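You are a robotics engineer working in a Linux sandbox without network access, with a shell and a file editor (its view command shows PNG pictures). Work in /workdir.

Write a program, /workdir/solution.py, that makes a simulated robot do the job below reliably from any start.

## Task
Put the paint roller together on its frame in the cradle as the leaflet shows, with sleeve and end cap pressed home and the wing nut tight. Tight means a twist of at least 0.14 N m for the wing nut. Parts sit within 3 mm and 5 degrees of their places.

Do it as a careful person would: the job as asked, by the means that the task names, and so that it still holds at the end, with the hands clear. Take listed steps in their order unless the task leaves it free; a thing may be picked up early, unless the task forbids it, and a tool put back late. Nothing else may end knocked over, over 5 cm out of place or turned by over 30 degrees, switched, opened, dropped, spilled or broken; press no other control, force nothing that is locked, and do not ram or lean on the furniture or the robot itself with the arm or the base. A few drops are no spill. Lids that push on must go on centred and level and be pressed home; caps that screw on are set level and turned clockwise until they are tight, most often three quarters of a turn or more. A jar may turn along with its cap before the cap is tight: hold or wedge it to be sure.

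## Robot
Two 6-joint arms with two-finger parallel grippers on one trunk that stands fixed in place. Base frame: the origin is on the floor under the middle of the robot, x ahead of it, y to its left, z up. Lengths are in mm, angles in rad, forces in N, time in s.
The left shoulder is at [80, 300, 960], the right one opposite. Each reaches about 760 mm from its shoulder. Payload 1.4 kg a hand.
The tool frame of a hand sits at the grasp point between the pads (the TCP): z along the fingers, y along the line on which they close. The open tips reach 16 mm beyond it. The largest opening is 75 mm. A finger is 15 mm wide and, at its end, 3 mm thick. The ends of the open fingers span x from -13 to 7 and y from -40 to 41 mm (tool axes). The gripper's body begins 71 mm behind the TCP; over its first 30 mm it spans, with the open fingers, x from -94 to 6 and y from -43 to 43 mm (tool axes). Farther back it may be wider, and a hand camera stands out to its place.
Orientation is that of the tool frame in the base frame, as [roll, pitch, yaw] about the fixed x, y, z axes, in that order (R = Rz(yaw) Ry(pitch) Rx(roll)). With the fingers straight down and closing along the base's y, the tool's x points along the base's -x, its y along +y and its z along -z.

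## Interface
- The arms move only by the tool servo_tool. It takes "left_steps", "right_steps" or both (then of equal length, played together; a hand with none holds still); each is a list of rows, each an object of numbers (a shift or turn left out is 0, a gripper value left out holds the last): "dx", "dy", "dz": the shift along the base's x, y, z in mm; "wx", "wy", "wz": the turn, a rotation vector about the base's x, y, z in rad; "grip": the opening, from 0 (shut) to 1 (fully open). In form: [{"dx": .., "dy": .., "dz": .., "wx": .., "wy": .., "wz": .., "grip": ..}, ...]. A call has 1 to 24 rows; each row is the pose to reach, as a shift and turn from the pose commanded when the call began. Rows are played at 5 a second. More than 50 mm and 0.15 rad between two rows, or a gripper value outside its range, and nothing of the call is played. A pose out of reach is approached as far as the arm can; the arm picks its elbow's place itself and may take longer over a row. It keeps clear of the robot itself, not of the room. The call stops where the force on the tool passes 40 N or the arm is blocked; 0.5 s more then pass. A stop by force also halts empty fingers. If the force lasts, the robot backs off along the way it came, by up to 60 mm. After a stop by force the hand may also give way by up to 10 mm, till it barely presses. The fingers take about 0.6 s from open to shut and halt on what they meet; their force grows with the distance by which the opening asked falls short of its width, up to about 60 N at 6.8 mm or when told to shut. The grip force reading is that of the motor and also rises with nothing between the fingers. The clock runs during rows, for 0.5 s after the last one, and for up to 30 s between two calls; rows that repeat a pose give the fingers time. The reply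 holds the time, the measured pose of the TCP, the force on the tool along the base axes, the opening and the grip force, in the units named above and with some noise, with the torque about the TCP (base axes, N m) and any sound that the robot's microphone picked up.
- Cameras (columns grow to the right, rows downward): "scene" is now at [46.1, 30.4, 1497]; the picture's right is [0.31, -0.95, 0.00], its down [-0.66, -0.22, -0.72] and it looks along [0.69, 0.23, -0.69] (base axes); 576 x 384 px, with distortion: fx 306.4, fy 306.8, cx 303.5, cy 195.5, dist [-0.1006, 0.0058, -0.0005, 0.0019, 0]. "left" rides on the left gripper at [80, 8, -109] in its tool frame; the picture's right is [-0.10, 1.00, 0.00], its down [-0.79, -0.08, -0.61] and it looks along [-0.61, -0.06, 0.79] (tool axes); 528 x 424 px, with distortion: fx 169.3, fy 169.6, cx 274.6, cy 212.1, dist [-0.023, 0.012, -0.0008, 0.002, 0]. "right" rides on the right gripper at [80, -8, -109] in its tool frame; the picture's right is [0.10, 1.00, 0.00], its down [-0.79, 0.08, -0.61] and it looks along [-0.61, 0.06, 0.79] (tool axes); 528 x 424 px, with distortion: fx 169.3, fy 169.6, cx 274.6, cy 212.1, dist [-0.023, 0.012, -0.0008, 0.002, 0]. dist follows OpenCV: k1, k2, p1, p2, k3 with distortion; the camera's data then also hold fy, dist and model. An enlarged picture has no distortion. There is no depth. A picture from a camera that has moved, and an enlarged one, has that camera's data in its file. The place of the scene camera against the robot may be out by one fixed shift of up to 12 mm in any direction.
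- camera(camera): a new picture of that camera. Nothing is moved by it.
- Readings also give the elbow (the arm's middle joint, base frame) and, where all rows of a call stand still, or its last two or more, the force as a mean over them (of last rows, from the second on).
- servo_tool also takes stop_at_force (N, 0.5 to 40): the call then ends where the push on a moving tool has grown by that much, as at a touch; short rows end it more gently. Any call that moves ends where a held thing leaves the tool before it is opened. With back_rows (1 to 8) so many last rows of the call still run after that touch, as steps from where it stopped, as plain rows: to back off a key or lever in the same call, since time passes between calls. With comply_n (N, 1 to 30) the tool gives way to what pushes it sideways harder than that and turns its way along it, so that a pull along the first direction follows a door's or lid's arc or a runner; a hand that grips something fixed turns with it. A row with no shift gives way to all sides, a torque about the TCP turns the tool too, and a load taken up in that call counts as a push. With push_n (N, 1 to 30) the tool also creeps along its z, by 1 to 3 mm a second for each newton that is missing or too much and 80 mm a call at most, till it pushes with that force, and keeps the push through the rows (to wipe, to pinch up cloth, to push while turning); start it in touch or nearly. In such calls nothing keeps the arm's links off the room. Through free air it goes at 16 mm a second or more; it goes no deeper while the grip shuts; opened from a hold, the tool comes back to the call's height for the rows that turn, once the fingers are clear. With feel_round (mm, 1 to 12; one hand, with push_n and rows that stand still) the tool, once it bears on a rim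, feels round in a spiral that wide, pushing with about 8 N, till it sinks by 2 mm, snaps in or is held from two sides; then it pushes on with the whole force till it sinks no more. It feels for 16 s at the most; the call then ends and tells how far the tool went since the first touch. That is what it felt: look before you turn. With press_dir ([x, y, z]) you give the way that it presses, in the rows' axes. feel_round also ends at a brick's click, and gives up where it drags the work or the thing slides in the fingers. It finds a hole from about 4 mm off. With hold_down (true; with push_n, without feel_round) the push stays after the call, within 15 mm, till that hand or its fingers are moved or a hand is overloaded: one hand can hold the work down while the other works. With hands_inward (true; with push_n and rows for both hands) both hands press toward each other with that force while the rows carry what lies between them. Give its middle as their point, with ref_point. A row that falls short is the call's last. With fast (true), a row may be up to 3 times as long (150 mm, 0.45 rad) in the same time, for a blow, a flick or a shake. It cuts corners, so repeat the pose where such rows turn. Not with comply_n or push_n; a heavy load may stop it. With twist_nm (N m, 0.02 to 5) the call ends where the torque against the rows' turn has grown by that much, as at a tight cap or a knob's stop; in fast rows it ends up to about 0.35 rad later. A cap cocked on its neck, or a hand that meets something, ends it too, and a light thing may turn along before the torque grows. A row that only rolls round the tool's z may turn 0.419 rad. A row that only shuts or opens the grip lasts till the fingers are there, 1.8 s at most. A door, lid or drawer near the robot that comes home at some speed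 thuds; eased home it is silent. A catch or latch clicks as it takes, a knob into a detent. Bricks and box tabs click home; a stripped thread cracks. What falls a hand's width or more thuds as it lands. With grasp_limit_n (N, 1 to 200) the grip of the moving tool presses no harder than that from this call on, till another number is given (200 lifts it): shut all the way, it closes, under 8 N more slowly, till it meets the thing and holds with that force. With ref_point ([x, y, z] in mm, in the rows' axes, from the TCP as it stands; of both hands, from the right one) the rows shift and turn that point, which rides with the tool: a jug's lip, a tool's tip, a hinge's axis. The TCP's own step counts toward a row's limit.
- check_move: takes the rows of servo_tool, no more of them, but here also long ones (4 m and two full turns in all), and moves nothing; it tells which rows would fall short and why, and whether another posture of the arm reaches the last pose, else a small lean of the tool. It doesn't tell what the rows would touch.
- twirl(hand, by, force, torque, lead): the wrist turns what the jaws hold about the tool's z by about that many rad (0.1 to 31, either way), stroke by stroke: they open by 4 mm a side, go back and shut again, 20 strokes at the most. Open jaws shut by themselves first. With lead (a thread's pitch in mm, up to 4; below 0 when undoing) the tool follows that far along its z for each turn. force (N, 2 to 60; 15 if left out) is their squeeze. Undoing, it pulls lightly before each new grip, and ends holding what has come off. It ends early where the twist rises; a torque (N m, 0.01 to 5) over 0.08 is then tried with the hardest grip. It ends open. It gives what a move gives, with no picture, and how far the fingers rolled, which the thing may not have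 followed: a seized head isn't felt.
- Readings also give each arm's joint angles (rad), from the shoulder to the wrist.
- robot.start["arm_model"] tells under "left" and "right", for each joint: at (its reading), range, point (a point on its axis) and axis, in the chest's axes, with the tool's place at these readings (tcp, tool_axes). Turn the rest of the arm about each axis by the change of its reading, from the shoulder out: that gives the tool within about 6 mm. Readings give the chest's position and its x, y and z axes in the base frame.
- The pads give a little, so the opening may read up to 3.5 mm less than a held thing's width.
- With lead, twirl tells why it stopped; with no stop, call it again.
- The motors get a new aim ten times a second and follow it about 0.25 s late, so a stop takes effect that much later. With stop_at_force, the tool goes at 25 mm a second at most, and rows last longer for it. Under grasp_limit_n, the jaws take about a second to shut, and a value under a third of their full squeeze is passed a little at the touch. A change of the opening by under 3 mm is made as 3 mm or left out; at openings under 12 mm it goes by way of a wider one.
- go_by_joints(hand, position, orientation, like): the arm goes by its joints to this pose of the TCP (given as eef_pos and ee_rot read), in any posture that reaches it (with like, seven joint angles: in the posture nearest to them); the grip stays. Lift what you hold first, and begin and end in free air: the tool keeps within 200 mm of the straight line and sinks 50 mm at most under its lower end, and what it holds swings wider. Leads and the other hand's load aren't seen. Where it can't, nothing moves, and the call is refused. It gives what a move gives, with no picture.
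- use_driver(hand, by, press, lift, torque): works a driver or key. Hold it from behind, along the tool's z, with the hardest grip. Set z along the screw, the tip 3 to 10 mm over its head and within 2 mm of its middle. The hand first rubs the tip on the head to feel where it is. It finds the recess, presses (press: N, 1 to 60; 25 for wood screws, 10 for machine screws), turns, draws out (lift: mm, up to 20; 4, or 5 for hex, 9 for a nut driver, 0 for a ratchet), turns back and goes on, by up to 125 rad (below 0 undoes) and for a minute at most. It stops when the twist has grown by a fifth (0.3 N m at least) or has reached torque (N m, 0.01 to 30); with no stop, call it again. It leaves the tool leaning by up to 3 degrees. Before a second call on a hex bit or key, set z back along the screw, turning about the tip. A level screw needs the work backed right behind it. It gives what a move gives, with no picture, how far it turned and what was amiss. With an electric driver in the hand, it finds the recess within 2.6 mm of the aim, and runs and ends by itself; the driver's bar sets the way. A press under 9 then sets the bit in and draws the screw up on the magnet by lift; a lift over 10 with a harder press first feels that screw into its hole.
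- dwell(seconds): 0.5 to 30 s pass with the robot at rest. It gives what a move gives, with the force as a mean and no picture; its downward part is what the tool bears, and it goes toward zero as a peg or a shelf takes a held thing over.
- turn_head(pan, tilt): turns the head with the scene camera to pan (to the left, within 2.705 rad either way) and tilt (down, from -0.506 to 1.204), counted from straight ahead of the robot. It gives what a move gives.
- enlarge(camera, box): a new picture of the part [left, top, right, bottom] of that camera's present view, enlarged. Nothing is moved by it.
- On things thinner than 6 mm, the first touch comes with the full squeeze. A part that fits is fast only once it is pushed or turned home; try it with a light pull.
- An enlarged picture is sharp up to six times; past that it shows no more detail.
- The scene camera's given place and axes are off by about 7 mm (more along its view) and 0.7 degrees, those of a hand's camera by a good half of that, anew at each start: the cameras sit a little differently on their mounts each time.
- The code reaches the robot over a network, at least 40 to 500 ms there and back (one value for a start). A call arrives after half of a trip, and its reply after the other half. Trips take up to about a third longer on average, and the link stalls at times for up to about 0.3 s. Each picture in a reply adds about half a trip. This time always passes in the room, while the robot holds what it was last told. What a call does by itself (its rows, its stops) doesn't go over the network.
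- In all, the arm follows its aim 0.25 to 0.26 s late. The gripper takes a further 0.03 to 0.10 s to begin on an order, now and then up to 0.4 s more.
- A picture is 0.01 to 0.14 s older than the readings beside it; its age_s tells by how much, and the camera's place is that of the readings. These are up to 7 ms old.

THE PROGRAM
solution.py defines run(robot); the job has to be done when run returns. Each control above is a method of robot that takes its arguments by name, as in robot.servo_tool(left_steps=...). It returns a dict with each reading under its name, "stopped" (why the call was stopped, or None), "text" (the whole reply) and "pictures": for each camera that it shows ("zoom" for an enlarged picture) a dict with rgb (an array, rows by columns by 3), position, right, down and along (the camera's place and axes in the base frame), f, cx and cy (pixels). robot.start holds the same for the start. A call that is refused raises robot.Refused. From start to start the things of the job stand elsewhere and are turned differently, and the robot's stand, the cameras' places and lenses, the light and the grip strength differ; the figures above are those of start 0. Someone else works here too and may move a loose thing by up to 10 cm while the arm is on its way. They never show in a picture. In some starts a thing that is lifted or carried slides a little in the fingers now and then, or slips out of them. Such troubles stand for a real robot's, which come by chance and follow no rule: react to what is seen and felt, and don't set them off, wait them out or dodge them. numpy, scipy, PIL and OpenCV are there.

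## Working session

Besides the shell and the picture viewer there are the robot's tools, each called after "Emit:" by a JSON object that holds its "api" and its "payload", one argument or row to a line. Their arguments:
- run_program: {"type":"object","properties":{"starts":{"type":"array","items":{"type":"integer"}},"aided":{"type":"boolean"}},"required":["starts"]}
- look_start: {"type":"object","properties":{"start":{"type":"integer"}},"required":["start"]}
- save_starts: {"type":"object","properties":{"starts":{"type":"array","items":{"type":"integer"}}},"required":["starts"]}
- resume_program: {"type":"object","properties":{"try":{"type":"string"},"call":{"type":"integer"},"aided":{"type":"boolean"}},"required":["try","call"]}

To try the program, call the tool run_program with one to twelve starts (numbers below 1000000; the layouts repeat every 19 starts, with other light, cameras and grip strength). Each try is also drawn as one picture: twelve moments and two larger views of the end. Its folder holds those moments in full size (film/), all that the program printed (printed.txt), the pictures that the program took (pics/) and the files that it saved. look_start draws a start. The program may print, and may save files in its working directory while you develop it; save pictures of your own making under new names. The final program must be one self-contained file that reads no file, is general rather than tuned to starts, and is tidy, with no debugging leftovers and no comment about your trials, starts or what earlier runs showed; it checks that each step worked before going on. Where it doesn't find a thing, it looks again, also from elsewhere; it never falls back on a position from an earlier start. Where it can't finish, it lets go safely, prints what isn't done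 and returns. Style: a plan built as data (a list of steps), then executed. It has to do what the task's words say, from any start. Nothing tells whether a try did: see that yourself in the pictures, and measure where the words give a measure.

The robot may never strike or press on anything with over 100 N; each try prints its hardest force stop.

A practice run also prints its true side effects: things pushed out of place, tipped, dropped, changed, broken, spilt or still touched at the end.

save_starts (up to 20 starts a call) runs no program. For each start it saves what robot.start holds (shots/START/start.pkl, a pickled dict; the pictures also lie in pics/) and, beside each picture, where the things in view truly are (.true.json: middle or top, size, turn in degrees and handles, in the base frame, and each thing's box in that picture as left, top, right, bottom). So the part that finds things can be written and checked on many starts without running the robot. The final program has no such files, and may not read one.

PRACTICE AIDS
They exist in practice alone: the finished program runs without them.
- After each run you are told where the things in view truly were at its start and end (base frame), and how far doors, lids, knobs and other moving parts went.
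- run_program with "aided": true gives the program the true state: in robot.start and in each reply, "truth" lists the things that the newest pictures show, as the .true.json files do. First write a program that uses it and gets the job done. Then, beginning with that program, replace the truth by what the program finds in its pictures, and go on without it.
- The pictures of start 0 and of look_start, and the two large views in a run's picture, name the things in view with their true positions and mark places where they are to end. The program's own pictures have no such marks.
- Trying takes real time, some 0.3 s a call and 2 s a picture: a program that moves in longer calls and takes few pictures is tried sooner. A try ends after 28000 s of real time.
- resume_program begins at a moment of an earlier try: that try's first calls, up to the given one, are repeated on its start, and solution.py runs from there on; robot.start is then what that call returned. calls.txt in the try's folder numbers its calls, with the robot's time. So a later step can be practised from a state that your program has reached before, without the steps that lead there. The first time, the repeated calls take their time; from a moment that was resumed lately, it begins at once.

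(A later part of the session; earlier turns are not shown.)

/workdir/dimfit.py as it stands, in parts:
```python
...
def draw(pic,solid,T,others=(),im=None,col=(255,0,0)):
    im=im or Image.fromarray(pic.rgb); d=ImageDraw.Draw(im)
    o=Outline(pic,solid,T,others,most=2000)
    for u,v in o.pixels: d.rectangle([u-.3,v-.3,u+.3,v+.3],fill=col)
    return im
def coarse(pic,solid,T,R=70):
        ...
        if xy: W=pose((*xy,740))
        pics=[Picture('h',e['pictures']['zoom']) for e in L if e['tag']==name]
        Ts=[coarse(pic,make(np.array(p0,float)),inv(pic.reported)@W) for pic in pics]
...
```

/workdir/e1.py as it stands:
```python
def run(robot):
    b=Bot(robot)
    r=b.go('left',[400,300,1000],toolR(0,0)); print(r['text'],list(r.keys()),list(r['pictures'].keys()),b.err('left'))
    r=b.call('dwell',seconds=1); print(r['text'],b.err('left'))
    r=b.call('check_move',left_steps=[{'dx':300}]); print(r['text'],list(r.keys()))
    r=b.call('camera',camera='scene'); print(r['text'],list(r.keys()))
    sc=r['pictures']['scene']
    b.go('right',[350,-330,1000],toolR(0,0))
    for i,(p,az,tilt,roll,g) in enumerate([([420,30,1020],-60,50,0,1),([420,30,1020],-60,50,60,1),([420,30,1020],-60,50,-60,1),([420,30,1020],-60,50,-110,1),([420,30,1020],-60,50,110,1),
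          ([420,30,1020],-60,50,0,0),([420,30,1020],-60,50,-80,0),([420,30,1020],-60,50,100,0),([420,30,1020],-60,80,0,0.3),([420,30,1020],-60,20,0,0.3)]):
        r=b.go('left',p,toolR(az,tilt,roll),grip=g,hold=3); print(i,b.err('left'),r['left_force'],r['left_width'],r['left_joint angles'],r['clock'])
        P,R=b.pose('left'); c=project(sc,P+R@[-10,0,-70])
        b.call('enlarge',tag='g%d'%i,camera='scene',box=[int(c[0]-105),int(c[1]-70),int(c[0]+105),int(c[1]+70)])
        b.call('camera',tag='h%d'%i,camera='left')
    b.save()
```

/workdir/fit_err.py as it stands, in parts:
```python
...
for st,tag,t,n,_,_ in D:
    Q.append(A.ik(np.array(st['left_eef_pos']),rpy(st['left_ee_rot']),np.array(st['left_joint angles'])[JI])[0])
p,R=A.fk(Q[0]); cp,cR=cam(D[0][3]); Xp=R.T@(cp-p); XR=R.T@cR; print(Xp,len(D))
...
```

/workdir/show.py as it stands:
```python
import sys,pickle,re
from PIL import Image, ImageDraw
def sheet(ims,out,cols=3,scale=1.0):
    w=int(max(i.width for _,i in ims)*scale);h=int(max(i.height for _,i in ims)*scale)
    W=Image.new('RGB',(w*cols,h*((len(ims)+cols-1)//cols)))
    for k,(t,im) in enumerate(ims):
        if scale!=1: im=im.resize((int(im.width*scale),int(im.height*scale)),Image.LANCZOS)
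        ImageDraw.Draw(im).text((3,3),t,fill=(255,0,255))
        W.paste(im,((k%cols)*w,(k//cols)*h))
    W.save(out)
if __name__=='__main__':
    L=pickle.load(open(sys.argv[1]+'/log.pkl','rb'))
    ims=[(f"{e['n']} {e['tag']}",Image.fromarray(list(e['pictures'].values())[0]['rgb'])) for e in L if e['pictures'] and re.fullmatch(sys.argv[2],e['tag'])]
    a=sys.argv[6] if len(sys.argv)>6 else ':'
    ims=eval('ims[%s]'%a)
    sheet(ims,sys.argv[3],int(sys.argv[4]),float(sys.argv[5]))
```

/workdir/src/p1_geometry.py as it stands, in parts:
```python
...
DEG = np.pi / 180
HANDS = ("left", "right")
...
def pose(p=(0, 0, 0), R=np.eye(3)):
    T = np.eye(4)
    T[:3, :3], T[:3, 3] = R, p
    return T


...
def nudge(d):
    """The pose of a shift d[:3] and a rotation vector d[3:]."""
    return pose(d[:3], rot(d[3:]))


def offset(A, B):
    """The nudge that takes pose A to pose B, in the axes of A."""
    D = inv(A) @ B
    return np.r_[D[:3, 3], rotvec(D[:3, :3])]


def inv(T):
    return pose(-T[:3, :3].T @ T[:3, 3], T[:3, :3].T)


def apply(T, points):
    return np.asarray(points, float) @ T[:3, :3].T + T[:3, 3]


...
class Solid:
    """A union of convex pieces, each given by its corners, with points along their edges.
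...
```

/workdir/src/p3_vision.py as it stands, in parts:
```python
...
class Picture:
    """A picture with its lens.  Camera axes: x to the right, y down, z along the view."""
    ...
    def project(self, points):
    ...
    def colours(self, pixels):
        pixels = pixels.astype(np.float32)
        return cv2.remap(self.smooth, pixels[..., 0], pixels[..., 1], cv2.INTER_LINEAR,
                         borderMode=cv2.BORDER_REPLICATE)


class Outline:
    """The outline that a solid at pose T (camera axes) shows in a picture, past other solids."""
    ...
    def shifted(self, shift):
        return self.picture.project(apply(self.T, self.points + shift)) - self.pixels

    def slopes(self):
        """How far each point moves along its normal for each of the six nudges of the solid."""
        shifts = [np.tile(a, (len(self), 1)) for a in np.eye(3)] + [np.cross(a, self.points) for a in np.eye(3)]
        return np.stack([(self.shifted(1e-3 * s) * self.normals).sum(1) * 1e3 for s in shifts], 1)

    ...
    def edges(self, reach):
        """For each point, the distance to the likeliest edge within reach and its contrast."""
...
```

View /workdir/v/m1.png

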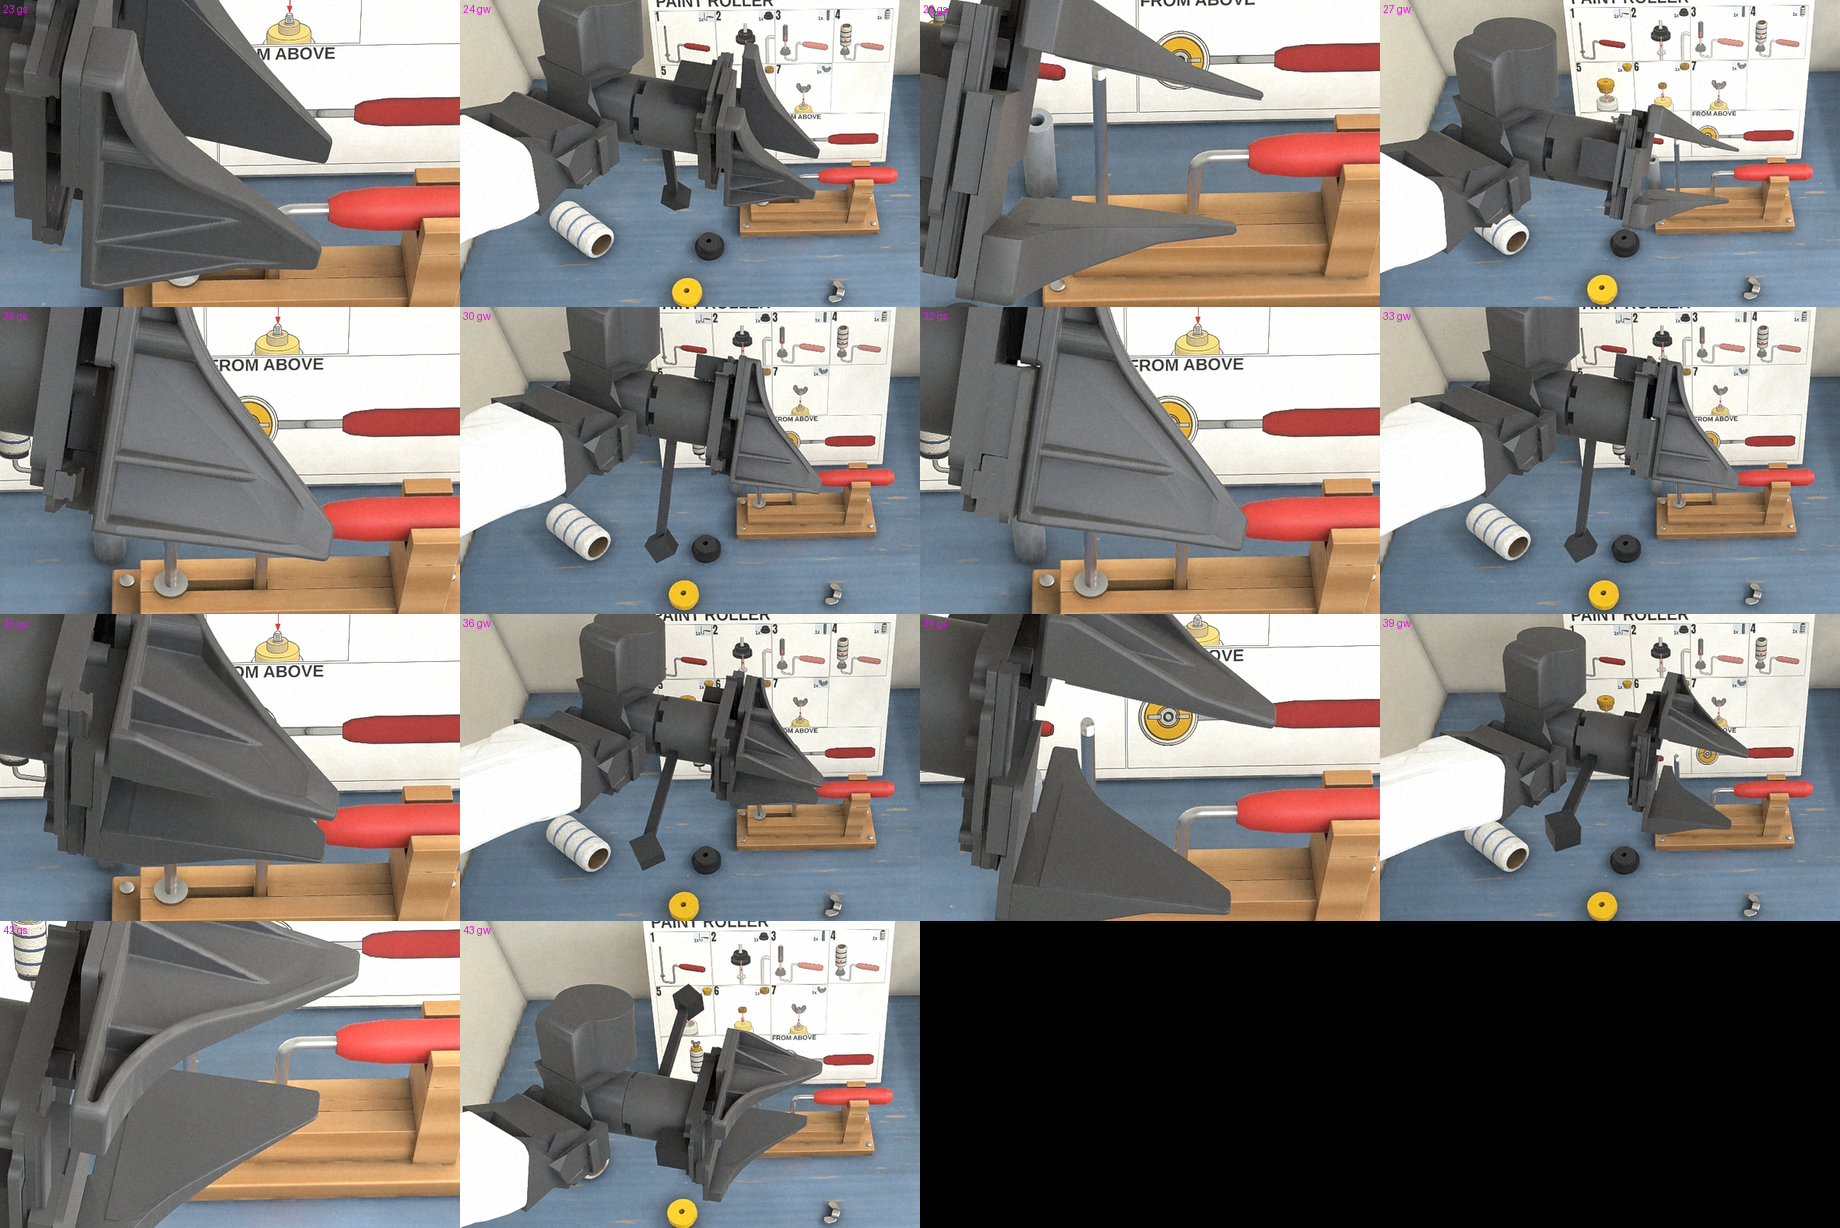

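View /workdir/v/m2.png

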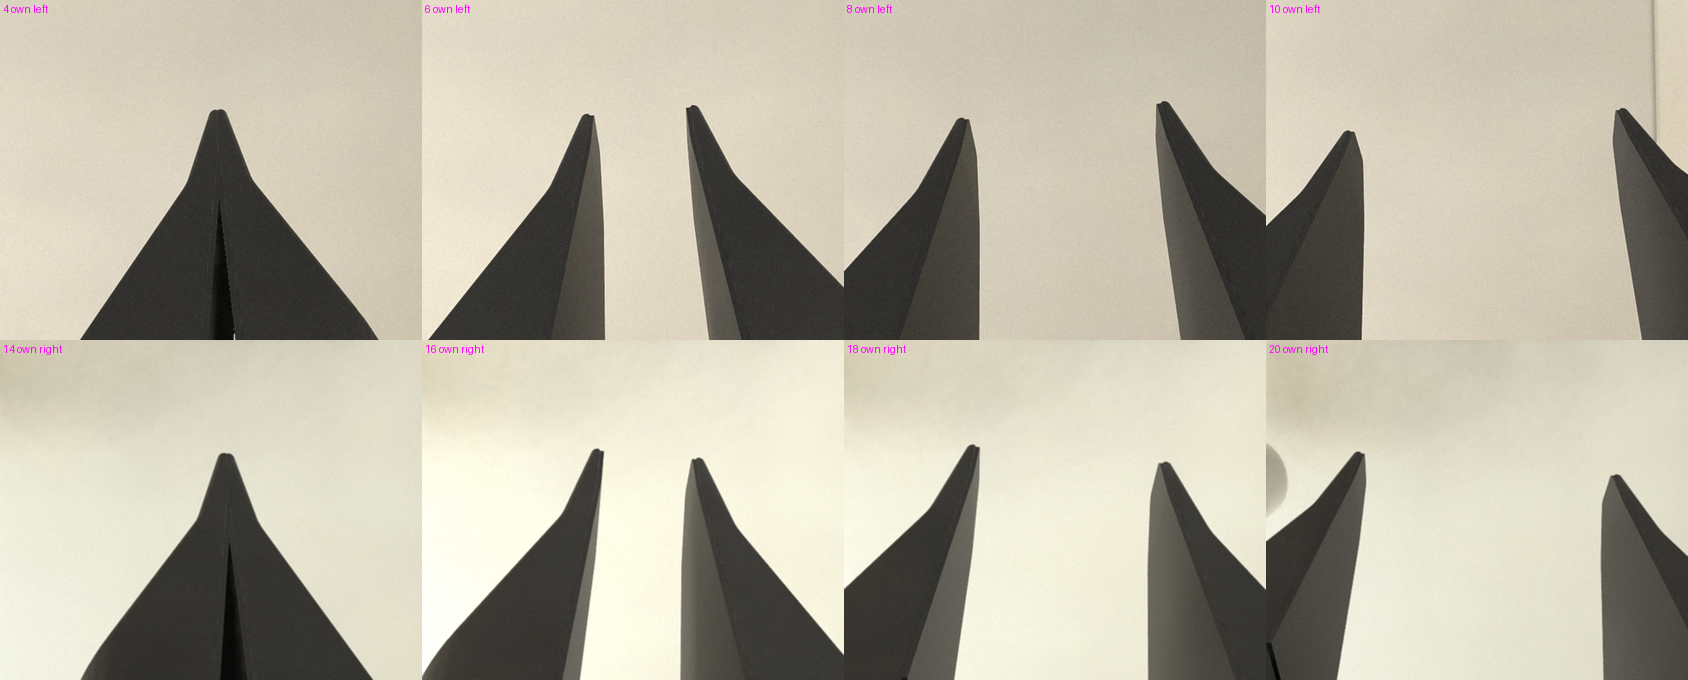

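```bash
cd /workdir; cat > fingerfit.py <<'EOF'
from dimfit import *
from scipy.spatial import cKDTree
def tool(st,h): return pose(st[h+'_eef_pos'],Rotation.from_euler('xyz',st[h+'_ee_rot']).as_matrix())
# p: xmax16,xmax-40, xmin16,xmin-40, t16,tk,t-40, zk, back tk, back t-40, gap-40, tipz
def finger(p):
    def sec(z,gap,t,tb):
        f=(16-z)/56; a=p[0]+(p[1]-p[0])*f; b=p[2]+(p[3]-p[2])*f
        return np.array([(a,gap,z),(a,t,z),(b,gap,z),(b,tb,z)])
    s=[sec(p[11],0,p[4],p[4]),sec(p[7],0,p[5],p[8]),sec(-40,p[10],p[6],p[9])]
    return np.vstack(s[:2]),np.vstack(s[1:])
def make(p,w): return Solid(*[(c+[0,w/2,0])*[1,s,1] for c in finger(p) for s in(1,-1)],spacing=.5)
V=[]
for st in(2,16,17,18):
    S=pickle.load(open(f'shots/{st}/start.pkl','rb'))
    M={h:inv(tool(S,h))@Picture(h,S['pictures'][h]).reported for h in HANDS}
    for e in pickle.load(open(f'runs/008_start{st}/log.pkl','rb')):
        if not e['pictures']: continue
        pic=Picture('h',list(e['pictures'].values())[0]); s=e['state']
        if e['tag'].startswith('own'):
            h=e['tag'][4:]; V.append([pic,inv(M[h]),s[h+'_width'],(st,h),e['n']])
        if e['tag']=='gs' and st==2: V.append([pic,inv(pic.reported)@tool(s,'left'),s['left_width'],e['n'],e['n']])
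print([v[2] for v in V])
p0=np.array([4,7,-5,-55,1.8,5.5,19,-3,5.5,14,1.2,16]);sig=np.array([2,2,2,4,1,1,3,3,2,4,1,.01]);p=p0.copy()
keys=list(dict.fromkeys(v[3] for v in V)); D={k:np.eye(4) for k in keys}
for k in keys:
    v=[v for v in V if v[3]==k][0]
    if not isinstance(k,tuple):
        S=make(p,v[2]); T=v[1]; D[k]=inv(T)@coarse(v[0],S,T,R=60)
    else:
        v=[v for v in V if v[3]==k][1]
        T=v[1]; T2=coarse(v[0],make(p,v[2]),T,R=70); c=np.array([0,0,0.]); D[k]=pose(T[:3,:3].T@(apply(T2,c)-apply(T,c)))
for reach in(24,20,16,14,12,10,8,8,6,6,5,4,4,3,3,2,2,2,2,2):
    n=len(p); H=np.zeros((n+6*len(keys),)*2); g=np.zeros(len(H)); med=[]; cache={}
    for pic,T,w,k,_ in V:
        w=round(w,0) if w<1 else round(w,1)
        if w not in cache: cache[w]=[make(p,w)]+[make(p+np.eye(n)[i]*.05,w) for i in range(n)]
        S=cache[w][0]; T=T@D[k]; o=Outline(pic,S,T,[],most=500)
        d,c=o.edges(reach); wt=c**2/(c**2+50)/(1+(d/(reach/4))**2)*(o.points[:,2]>-39)
        J=np.zeros((len(o),len(H))); i=n+6*keys.index(k); J[:,i:i+6]=o.slopes()
        for j,S2 in enumerate(cache[w][1:]):
            dd,ii=cKDTree(S2.points).query(o.points); J[:,j]=np.where(dd<.1,(o.shifted(S2.points[ii]-o.points)*o.normals).sum(1)/.05,0)
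        H+=J.T@(J*wt[:,None]); g+=J.T@(wt*d); med.append(np.median(np.abs(d)))
    for k in keys:
        i=n+6*keys.index(k); W=np.diag(1/np.array([4,4,4,.006,.006,.006] if isinstance(k,tuple) else [15,15,15,.02,.02,.02])**2)*4; H[i:i+6,i:i+6]+=W; g[i:i+6]+=W@offset(D[k],np.eye(4))
    H[:n,:n]+=np.diag(4/sig**2); g[:n]+=4*(p0-p)/sig**2
    x=np.linalg.solve(H,g); p+=x[:n]*(reach<15)
    for j,k in enumerate(keys): D[k]=D[k]@nudge(x[n+6*j:n+6*j+6])
print(p,np.array(med))
for k in keys: o=offset(np.eye(4),D[k]); print(k,o[:3],o[3:]/DEG)
pickle.dump(D,open('fingerD.pkl','wb'))
sheet([(str(v[4]),draw(v[0],make(p,v[2]),v[1]@D[v[3]])) for v in V[:4]+V[8:16]],'v/m1.png',4,.85)
EOF
time python3 fingerfit.py; python3 - <<'EOF'
import pickle,numpy as np
np.set_printoptions(precision=4,suppress=True,linewidth=160)
for st in (0,5):
    S=pickle.load(open(f'/workdir/shots/{st}/start.pkl','rb'))
    print(S['chest position'],S['chest axes'])
    for h in ('left','right'):
        for k,v in S['arm_model'][h].items(): print(h,k,v)
    break
print(S.keys())
EOF
```

```text
[0.0, 22.1, 45.1, 74.9, 0.0, 22.1, 45.1, 74.9, 45.1, 45.1, 45.1, 0.0, 22.1, 74.9, 74.9, 0.0, 22.0, 45.1, 75.0, 0.0, 22.0, 45.1, 75.0, 0.0, 22.1, 45.1, 74.9, 0.0, 22.1, 45.1, 74.9, 0.0, 21.9, 45.1, 75.0, 0.0, 21.9, 45.1, 75.0]
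[  5.96   6.3   -4.71 -54.76   3.12   4.47  18.19  -0.89   5.8   19.2    2.59  16.  ] [0.8  0.53 0.44 0.38 0.76 0.55 0.52 0.33 0.49 0.46 0.87 0.96 0.65 0.39 0.39 0.86 0.61 0.53 0.41 0.72 0.6  0.42 0.3  0.79 0.48 0.44 0.37 0.78 0.5  0.46 0.37
 0.9  0.84 0.46 0.37 0.87 0.76 0.42 0.38]
(2, 'left') [ 3.11  1.76 -8.33] [ 0.08 -0.03  0.17]
(2, 'right') [-0.83  2.53 -3.98] [-0.09 -0.25  0.26]
23 [-4.8   0.73 -7.45] [-0.24  0.61  0.84]
26 [ 2.4   3.11 -7.07] [0.24 0.19 1.45]
29 [-2.46 -7.61 -4.42] [-0.35  3.87 -0.74]
32 [ 0.64  4.82 -1.08] [ 0.27  2.34 -0.07]
35 [-0.87 -0.61 -3.75] [-0.26  0.21  0.48]
38 [-2.33  0.09 -3.95] [-1.   -0.22  1.55]
42 [-0.7   5.19 -7.63] [1.57 1.18 2.12]
(16, 'left') [-1.76  1.25  2.24] [ 0.03  0.01 -0.22]
(16, 'right') [ 4.07 -0.36 -2.61] [ 0.23 -0.08 -0.06]
(17, 'left') [ 1.53 -1.47  1.77] [0.1  0.07 0.12]
(17, 'right') [ 2.01 -0.89 -5.52] [ 0.24 -0.03 -0.01]
(18, 'left') [ 1.99  4.78 -3.44] [-0.71  0.13 -0.17]
(18, 'right') [-3.16 -0.09  1.07] [ 0.42 -0.03 -0.03]
[0.0, 0.2, 959.9] [[1.0, 0.0, 0.0], [0.0, 1.0, 0.0], [0.0, 0.0, 1.0]]
left at [-0.00017, 0.46897, 0.0, 1.6331, 1.03603, 1.56085, -0.00838]
left range [[-2.58309, 3.01942], [-1.53589, 2.05949], [0.0, 0.0], [0.03491, 3.05433], [-1.53589, 1.53589], [0.03491, 3.10669], [-2.05949, 2.05949]]
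left point [[60.0, 300.0, -40.9], [80.0, 300.0, 0.0], [80.0, 300.0, 0.0], [199.3, 300.0, 235.5], [441.0, 300.0, 163.1], [480.7, 300.1, 89.3], [441.3, 299.7, 53.8]]
left axis [[0.0, 0.0, -1.0], [-0.0002, 1.0, 0.0], [0.0, 0.0, 0.0], [-0.0002, 1.0, 0.0], [-0.0002, 1.0, 0.0], [1.0, 0.0002, 0.0035], [-0.0035, 0.0099, 0.9999]]
left slides [False, False, False, False, False, False, False]
left tcp [397.8, 298.8, -77.3]
left tool_axes [[-1.0, 0.0082, -0.0036], [0.0082, 0.9999, -0.0099], [0.0035, -0.0099, -0.9999]]
right at [0.00628, 0.14102, 0.0, 2.07171, 0.92886, 1.56312, -0.00873]
right range [[-2.58309, 3.01942], [-1.53589, 2.05949], [0.0, 0.0], [0.03491, 3.05433], [-1.53589, 1.53589], [0.03491, 3.10669], [-2.05949, 2.05949]]
right point [[60.0, -300.0, -40.9], [80.0, -299.8, 0.0], [80.0, -299.8, 0.0], [117.1, -299.6, 261.4], [349.2, -298.1, 162.7], [388.7, -297.9, 88.7], [349.2, -297.9, 53.4]]
right axis [[0.0, 0.0, 1.0], [-0.0064, 1.0, 0.0], [0.0, 0.0, 0.0], [-0.0064, 1.0, 0.0], [-0.0064, 1.0, 0.0], [-1.0, -0.0064, -0.0001], [0.0, 0.0077, -1.0]]
right slides [False, False, False, False, False, False, False]
right tcp [305.3, -297.5, -77.6]
right tool_axes [[-0.9999, -0.015, -0.0001], [-0.015, 0.9999, 0.0077], [0.0, 0.0077, -1.0]]
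dict_keys(['stopped', 'text', 'clock', 'left_eef_pos', 'left_ee_rot', 'left_force', 'left_ft_torque', 'left_width', 'left_finger_force', 'left_joint angles', 'left_elbow', 'right_eef_pos', 'right_ee_rot', 'right_force', 'right_ft_torque', 'right_width', 'right_finger_force', 'right_joint angles', 'right_elbow', 'chest position', 'chest axes', 'head pan, tilt', 'pictures', 'arm_model'])
real	0m17.839s
user	0m31.120s
sys	0m0.354s
```

View /workdir/v/m1.png

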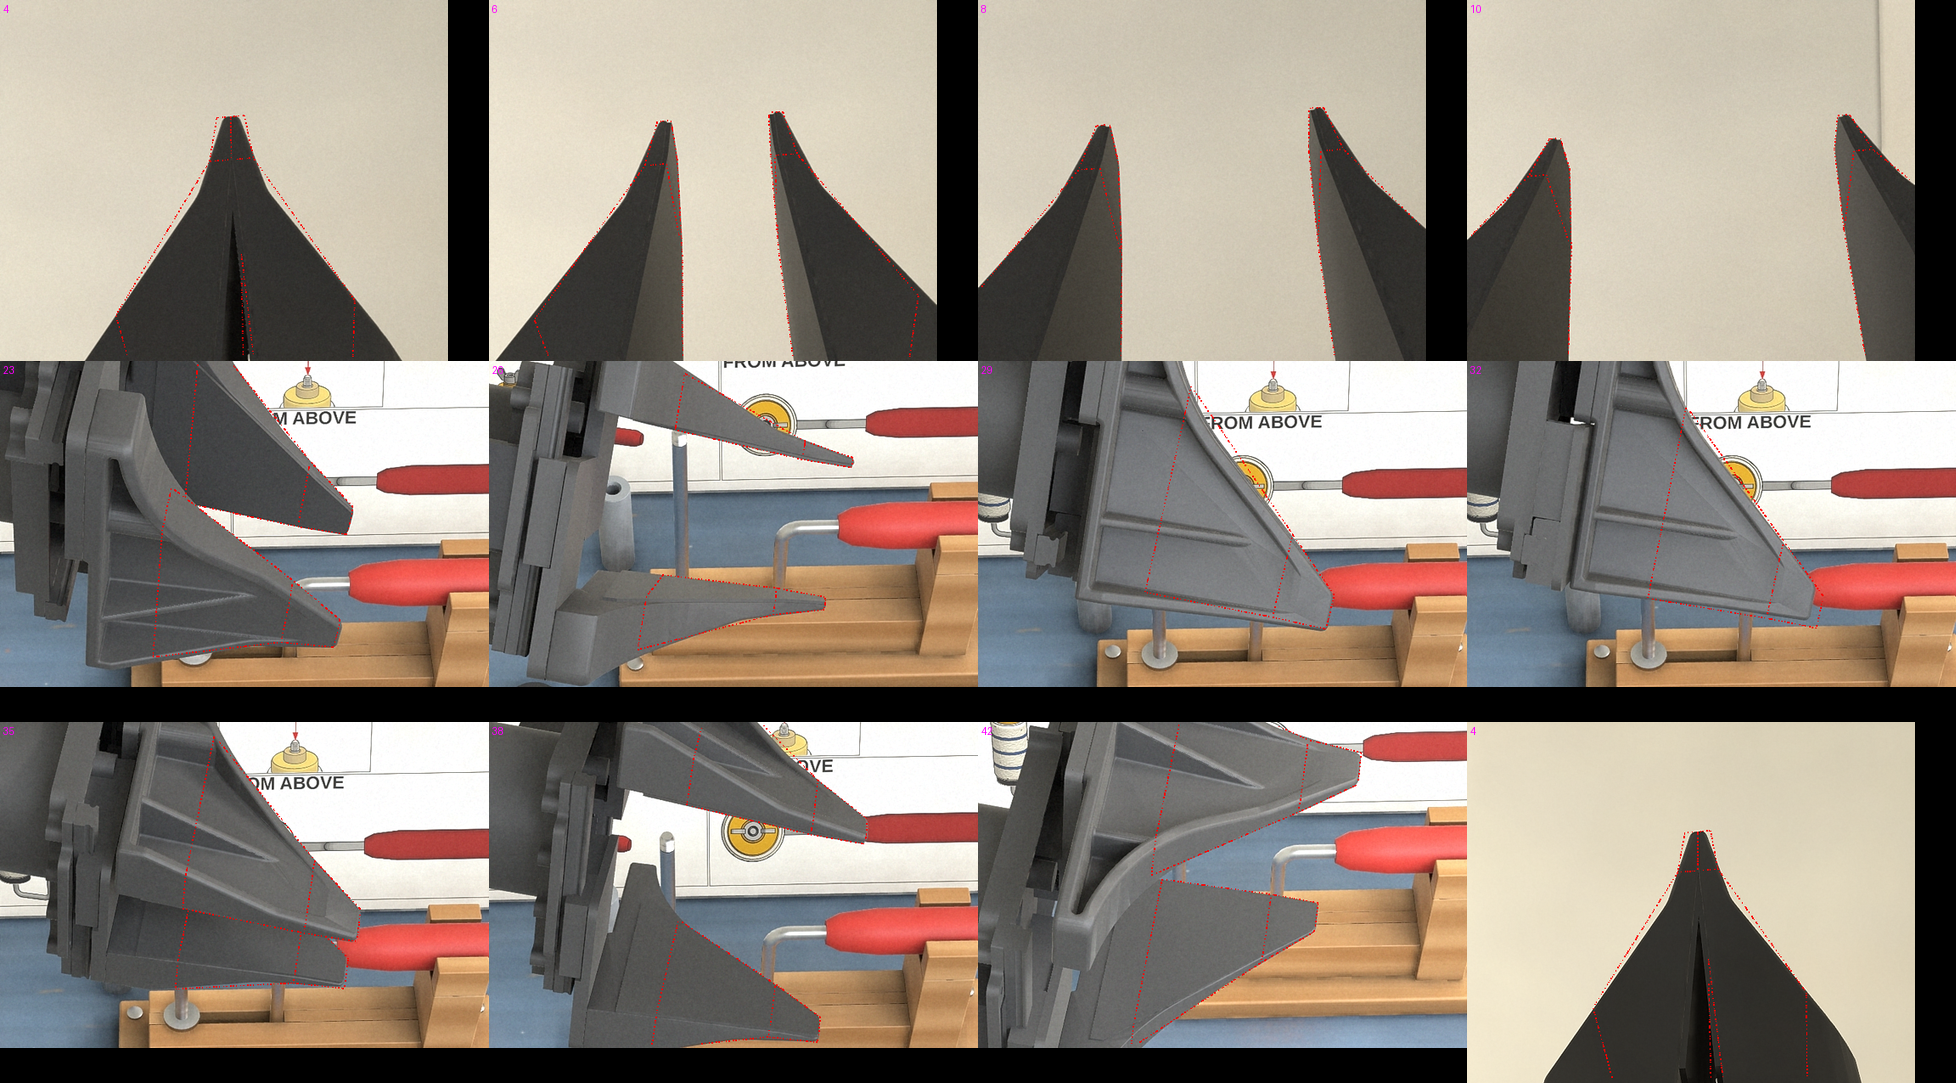

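```bash
cd /workdir; python3 - <<'EOF'
s=open('fingerfit.py').read()
a=s.index('def finger(p)'); b=s.index('def make')
s=s[:a]+'''def finger(p):
    def edge(z,side,gap,t):
        f=(16-z)/56; x=p[0]+(p[1]-p[0])*f if side else p[2]+(p[3]-p[2])*f
        return [(x,gap,z),(x,t,z)]
    tip=edge(16,1,0,p[4])+edge(16,0,0,p[4]); kink=edge(p[7],1,0,p[5])+edge(p[11],0,0,p[8]); base=edge(-40,1,p[10],p[6])+edge(-40,0,p[12],p[9])
    return np.array(tip+kink),np.array(kink+base)
'''+s[b:]
s=s.replace("p0=np.array([4,7,-5,-55,1.8,5.5,19,-3,5.5,14,1.2,16]);sig=np.array([2,2,2,4,1,1,3,3,2,4,1,.01])","p0=np.array([5.5,6.3,-4.7,-55,2.5,6.2,19,-8,4.5,19,2,3,2]);sig=np.array([2,2,2,4,1,1,3,3,2,4,1,3,1])")
s=s.replace("print([v[2] for v in V])","V=[v for v in V if v[2]>5]")
s=s.replace("v=[v for v in V if v[3]==k][1]","v=[v for v in V if v[3]==k][0]").replace("V[:4]+V[8:16]","V[:3]+V[6:15]")
s=s.replace("D[k]=inv(T)@coarse(v[0],S,T,R=60)","D[k]=pickle.load(open('fingerD.pkl','rb'))[k if k!=29 else 23]").replace("pickle.dump(D,open('fingerD.pkl','wb'))","pickle.dump(D,open('fingerD2.pkl','wb')); print([np.round(c,1).tolist() for c in finger(p)])")
open('fingerfit.py','w').write(s)
EOF
python3 fingerfit.py
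```

```text
[  6.3    6.3   -5.03 -55.4    2.77   7.58  19.61 -11.11   4.32  16.97   2.13   3.99   2.44] [0.18 0.21 0.32 0.14 0.21 0.28 0.41 0.57 0.43 0.58 0.43 0.41 0.19 0.21 0.18 0.2  0.21 0.17 0.15 0.17 0.28 0.21 0.24 0.35 0.36 0.26 0.12 0.34 0.23 0.13]
(2, 'left') [ 2.82  1.79 -8.42] [ 0.11 -0.02  0.25]
(2, 'right') [-1.22  2.55 -3.98] [-0.08 -0.53  0.23]
23 [-1.54  3.48 -6.91] [-0.71  1.3   1.98]
26 [-1.46  3.11 -6.68] [-0.01  0.12  1.24]
29 [-3.2   4.6  -5.12] [-0.63  0.71  0.1 ]
35 [-5.7   4.57 -3.74] [-1.25  0.11  1.25]
38 [-5.97  2.02 -3.53] [-1.25 -0.14  0.69]
42 [ 7.66 -4.11 -6.96] [1.62 1.49 0.91]
(16, 'left') [-2.03  1.29  2.12] [ 0.13  0.13 -0.12]
(16, 'right') [ 3.76 -0.39 -2.65] [ 0.16 -0.22 -0.15]
(17, 'left') [ 1.23 -1.43  1.58] [0.17 0.05 0.23]
(17, 'right') [ 1.72 -0.91 -5.6 ] [ 0.18 -0.05 -0.1 ]
(18, 'left') [ 1.68  4.76 -3.54] [-0.72  0.15 -0.21]
(18, 'right') [-3.47 -0.1   1.  ] [ 0.38  0.04 -0.1 ]
[[[6.3, 0.0, 16.0], [6.3, 2.8, 16.0], [-5.0, 0.0, 16.0], [-5.0, 2.8, 16.0], [6.3, 0.0, -11.1], [6.3, 7.6, -11.1], [-15.8, 0.0, 4.0], [-15.8, 4.3, 4.0]], [[6.3, 0.0, -11.1], [6.3, 7.6, -11.1], [-15.8, 0.0, 4.0], [-15.8, 4.3, 4.0], [6.3, 2.1, -40.0], [6.3, 19.6, -40.0], [-55.4, 2.4, -40.0], [-55.4, 17.0, -40.0]]]
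```

View /workdir/v/m1.png

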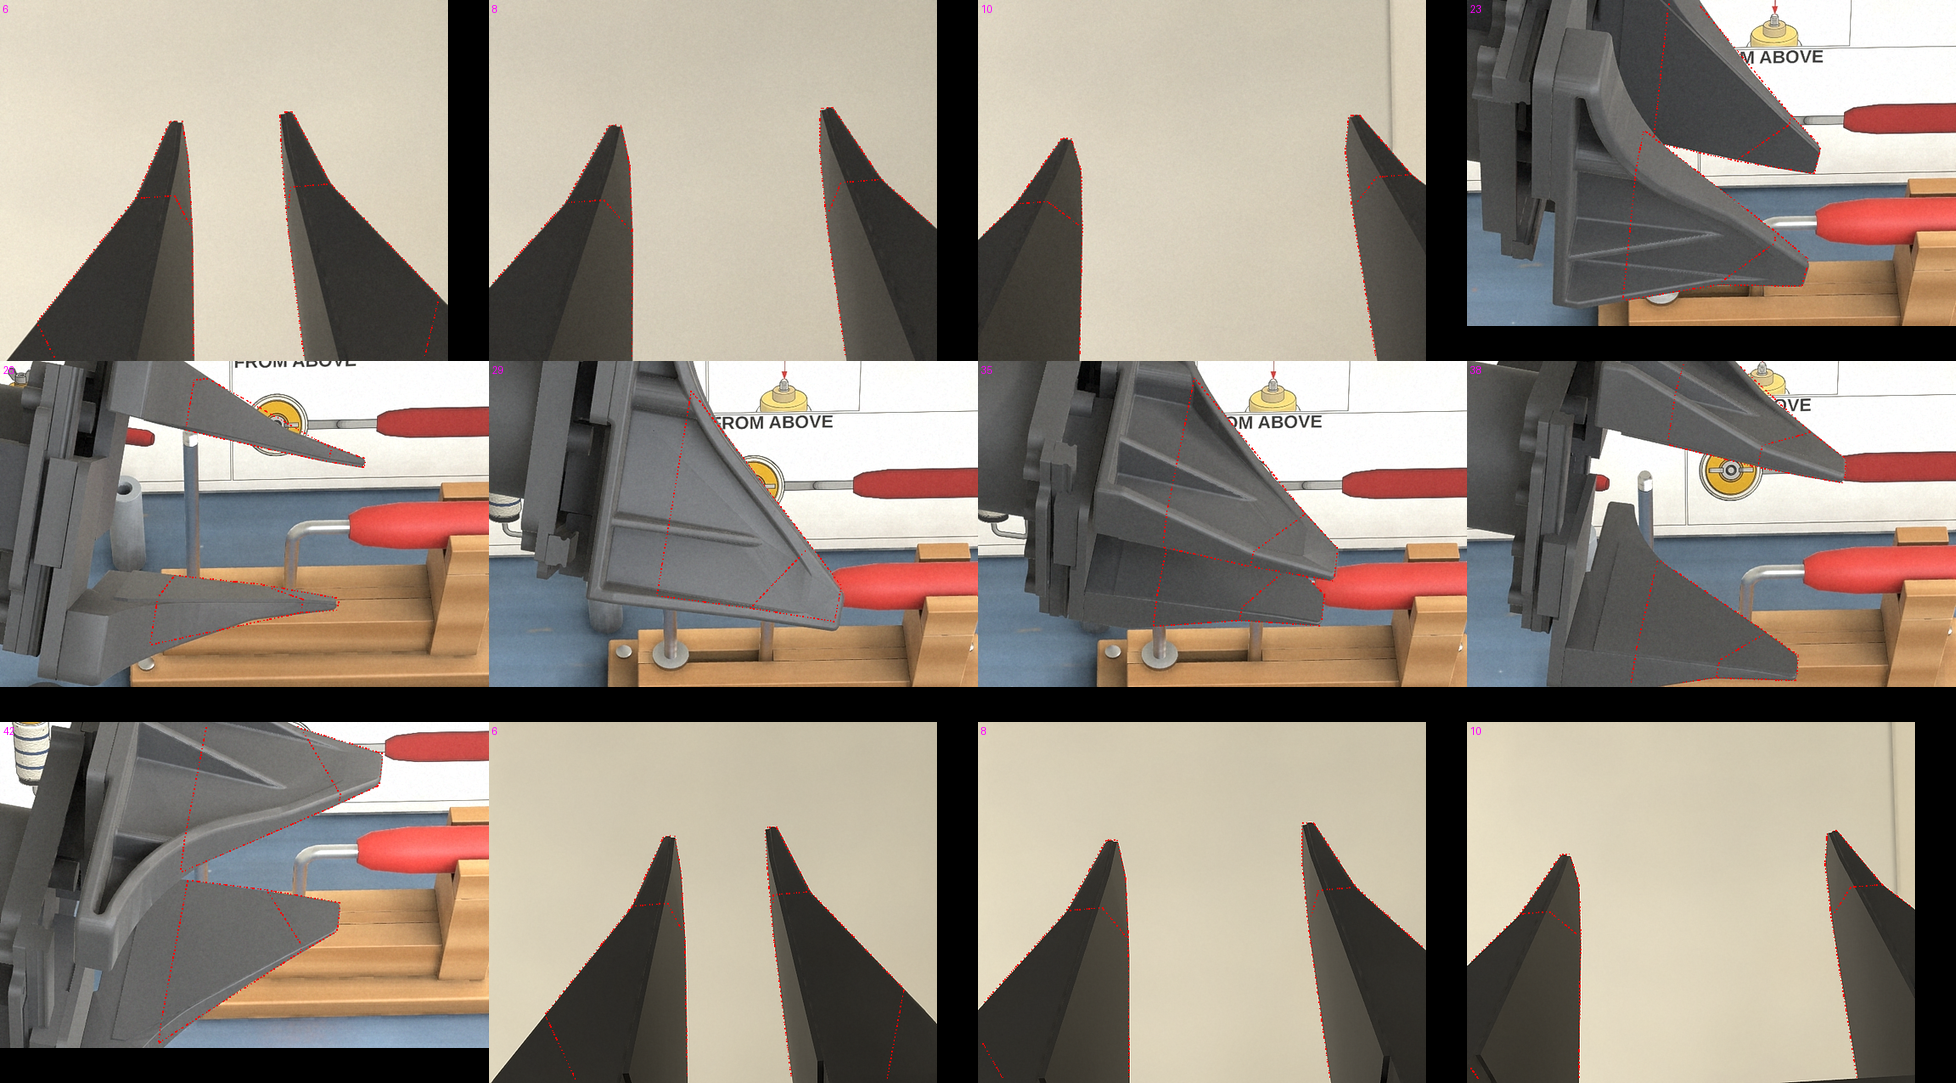

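```bash
cd /workdir; cat > t4.py <<'EOF'
from dimfit import *
import json
ims=[]
for st in range(19):
    S=pickle.load(open(f'shots/{st}/start.pkl','rb')); pic=Picture('scene',S['pictures']['scene'])
    t=json.load(open(f'shots/{st}/pics/000_scene.true.json')) 
    t=t if isinstance(t,list) else t['things']
    c=np.array([x for x in t if x['name']=='roller frame'][0]['centre'])+[0,100,0]
    xs=np.arange(420,-380,-3.); ys=np.arange(620,-760,-3.)
    P=np.stack(np.broadcast_arrays(c[0]+xs[:,None],c[1]+ys[None],740.),-1)
    im=Image.fromarray(pic.colours(pic.project(apply(inv(pic.reported),P))).astype(np.uint8)); d=ImageDraw.Draw(im)
    for x in range(-300,401,100):
        for y in range(-700,601,100): u,v=(620-y)/3,(420-x)/3; d.ellipse([u-1,v-1,u+1,v+1],fill=(255,0,0) if x or y else (0,255,0))
    ims.append((f'{st} {c[:2]}',im))
sheet(ims,'v/m1.png',4,1)
EOF
python3 t4.py
```

```text
(no output)
```

View /workdir/v/m1.png

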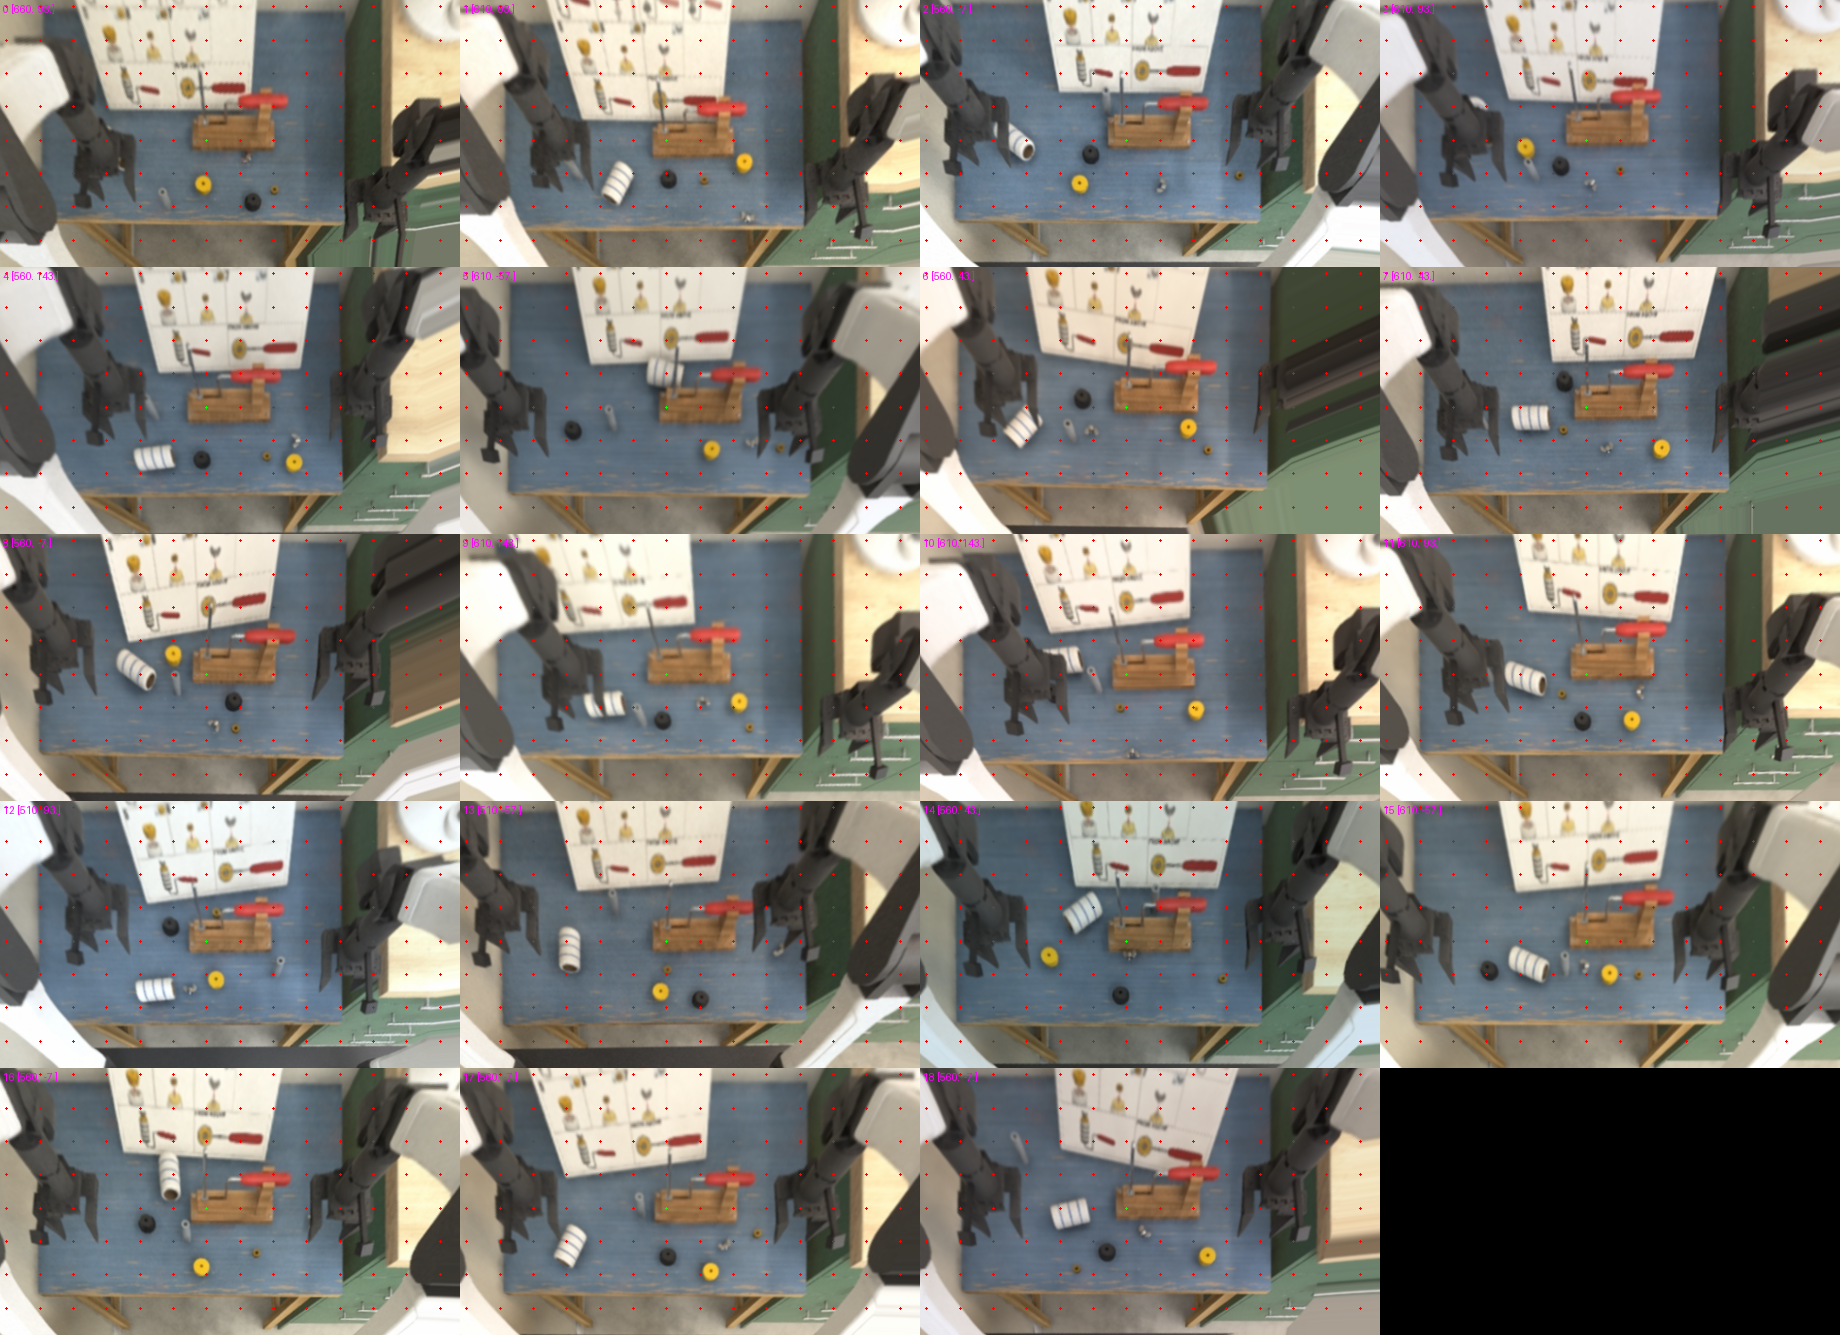

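```bash
cd /workdir; python3 - <<'EOF'
import pickle
for r in ('002_start2','003_start2','007_start2','007_start17'):
    try:
        L=pickle.load(open(f'runs/{r}/log.pkl','rb')); print(r,[(e['n'],e['tag']) for e in L if e['pictures']])
    except Exception as x: print(r,x)
EOF
python3 show.py runs/007_start2 '(axle|collar|frame|cradle|wide|full).*' v/m1.png 4 0.85
```

```text
002_start2 [Errno 2] No such file or directory: 'runs/002_start2/log.pkl'
003_start2 [Errno 2] No such file or directory: 'runs/003_start2/log.pkl'
007_start2 [(5, 'roller end cap wide'), (6, 'roller end cap'), (8, 'roller end cap wide'), (9, 'roller end cap'), (11, 'roller end cap wide'), (12, 'roller end cap'), (16, 'roller hub wide'), (17, 'roller hub'), (19, 'roller hub wide'), (20, 'roller hub'), (22, 'roller hub wide'), (23, 'roller hub'), (27, 'spacer tube wide'), (28, 'spacer tube'), (30, 'spacer tube wide'), (31, 'spacer tube'), (35, 'roller sleeve wide'), (36, 'roller sleeve'), (38, 'roller sleeve wide'), (39, 'roller sleeve'), (41, 'roller sleeve wide'), (42, 'roller sleeve'), (47, 'wing nut wide'), (48, 'wing nut'), (50, 'wing nut wide'), (51, 'wing nut'), (53, 'wing nut wide'), (54, 'wing nut'), (56, 'wing nut wide'), (57, 'wing nut'), (61, 'brass bush wide'), (62, 'brass bush'), (64, 'brass bush wide'), (65, 'brass bush'), (67, 'axle wide'), (68, 'axle tip'), (69, 'axle'), (70, 'collar'), (72, 'axle wide'), (73, 'axle tip'), (74, 'axle'), (75, 'collar'), (77, 'axle wide'), (78, 'axle tip'), (79, 'axle'), (80, 'collar')]
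007_start17 [(5, 'gw'), (6, 'g'), (7, 'gs'), (9, 'gw'), (10, 'g'), (11, 'gs'), (12, 'own'), (14, 'gw'), (15, 'g'), (16, 'gs'), (17, 'own'), (19, 'gw'), (20, 'g'), (21, 'gs'), (22, 'own'), (25, 'gw'), (26, 'g'), (27, 'gs'), (28, 'own'), (30, 'gw'), (31, 'g'), (32, 'gs'), (33, 'own'), (35, 'gw'), (36, 'g'), (37, 'gs'), (39, 'gw'), (40, 'g'), (41, 'gs'), (43, 'gw'), (44, 'g'), (45, 'gs'), (47, 'gw'), (48, 'g'), (49, 'gs'), (50, 'own')]
```

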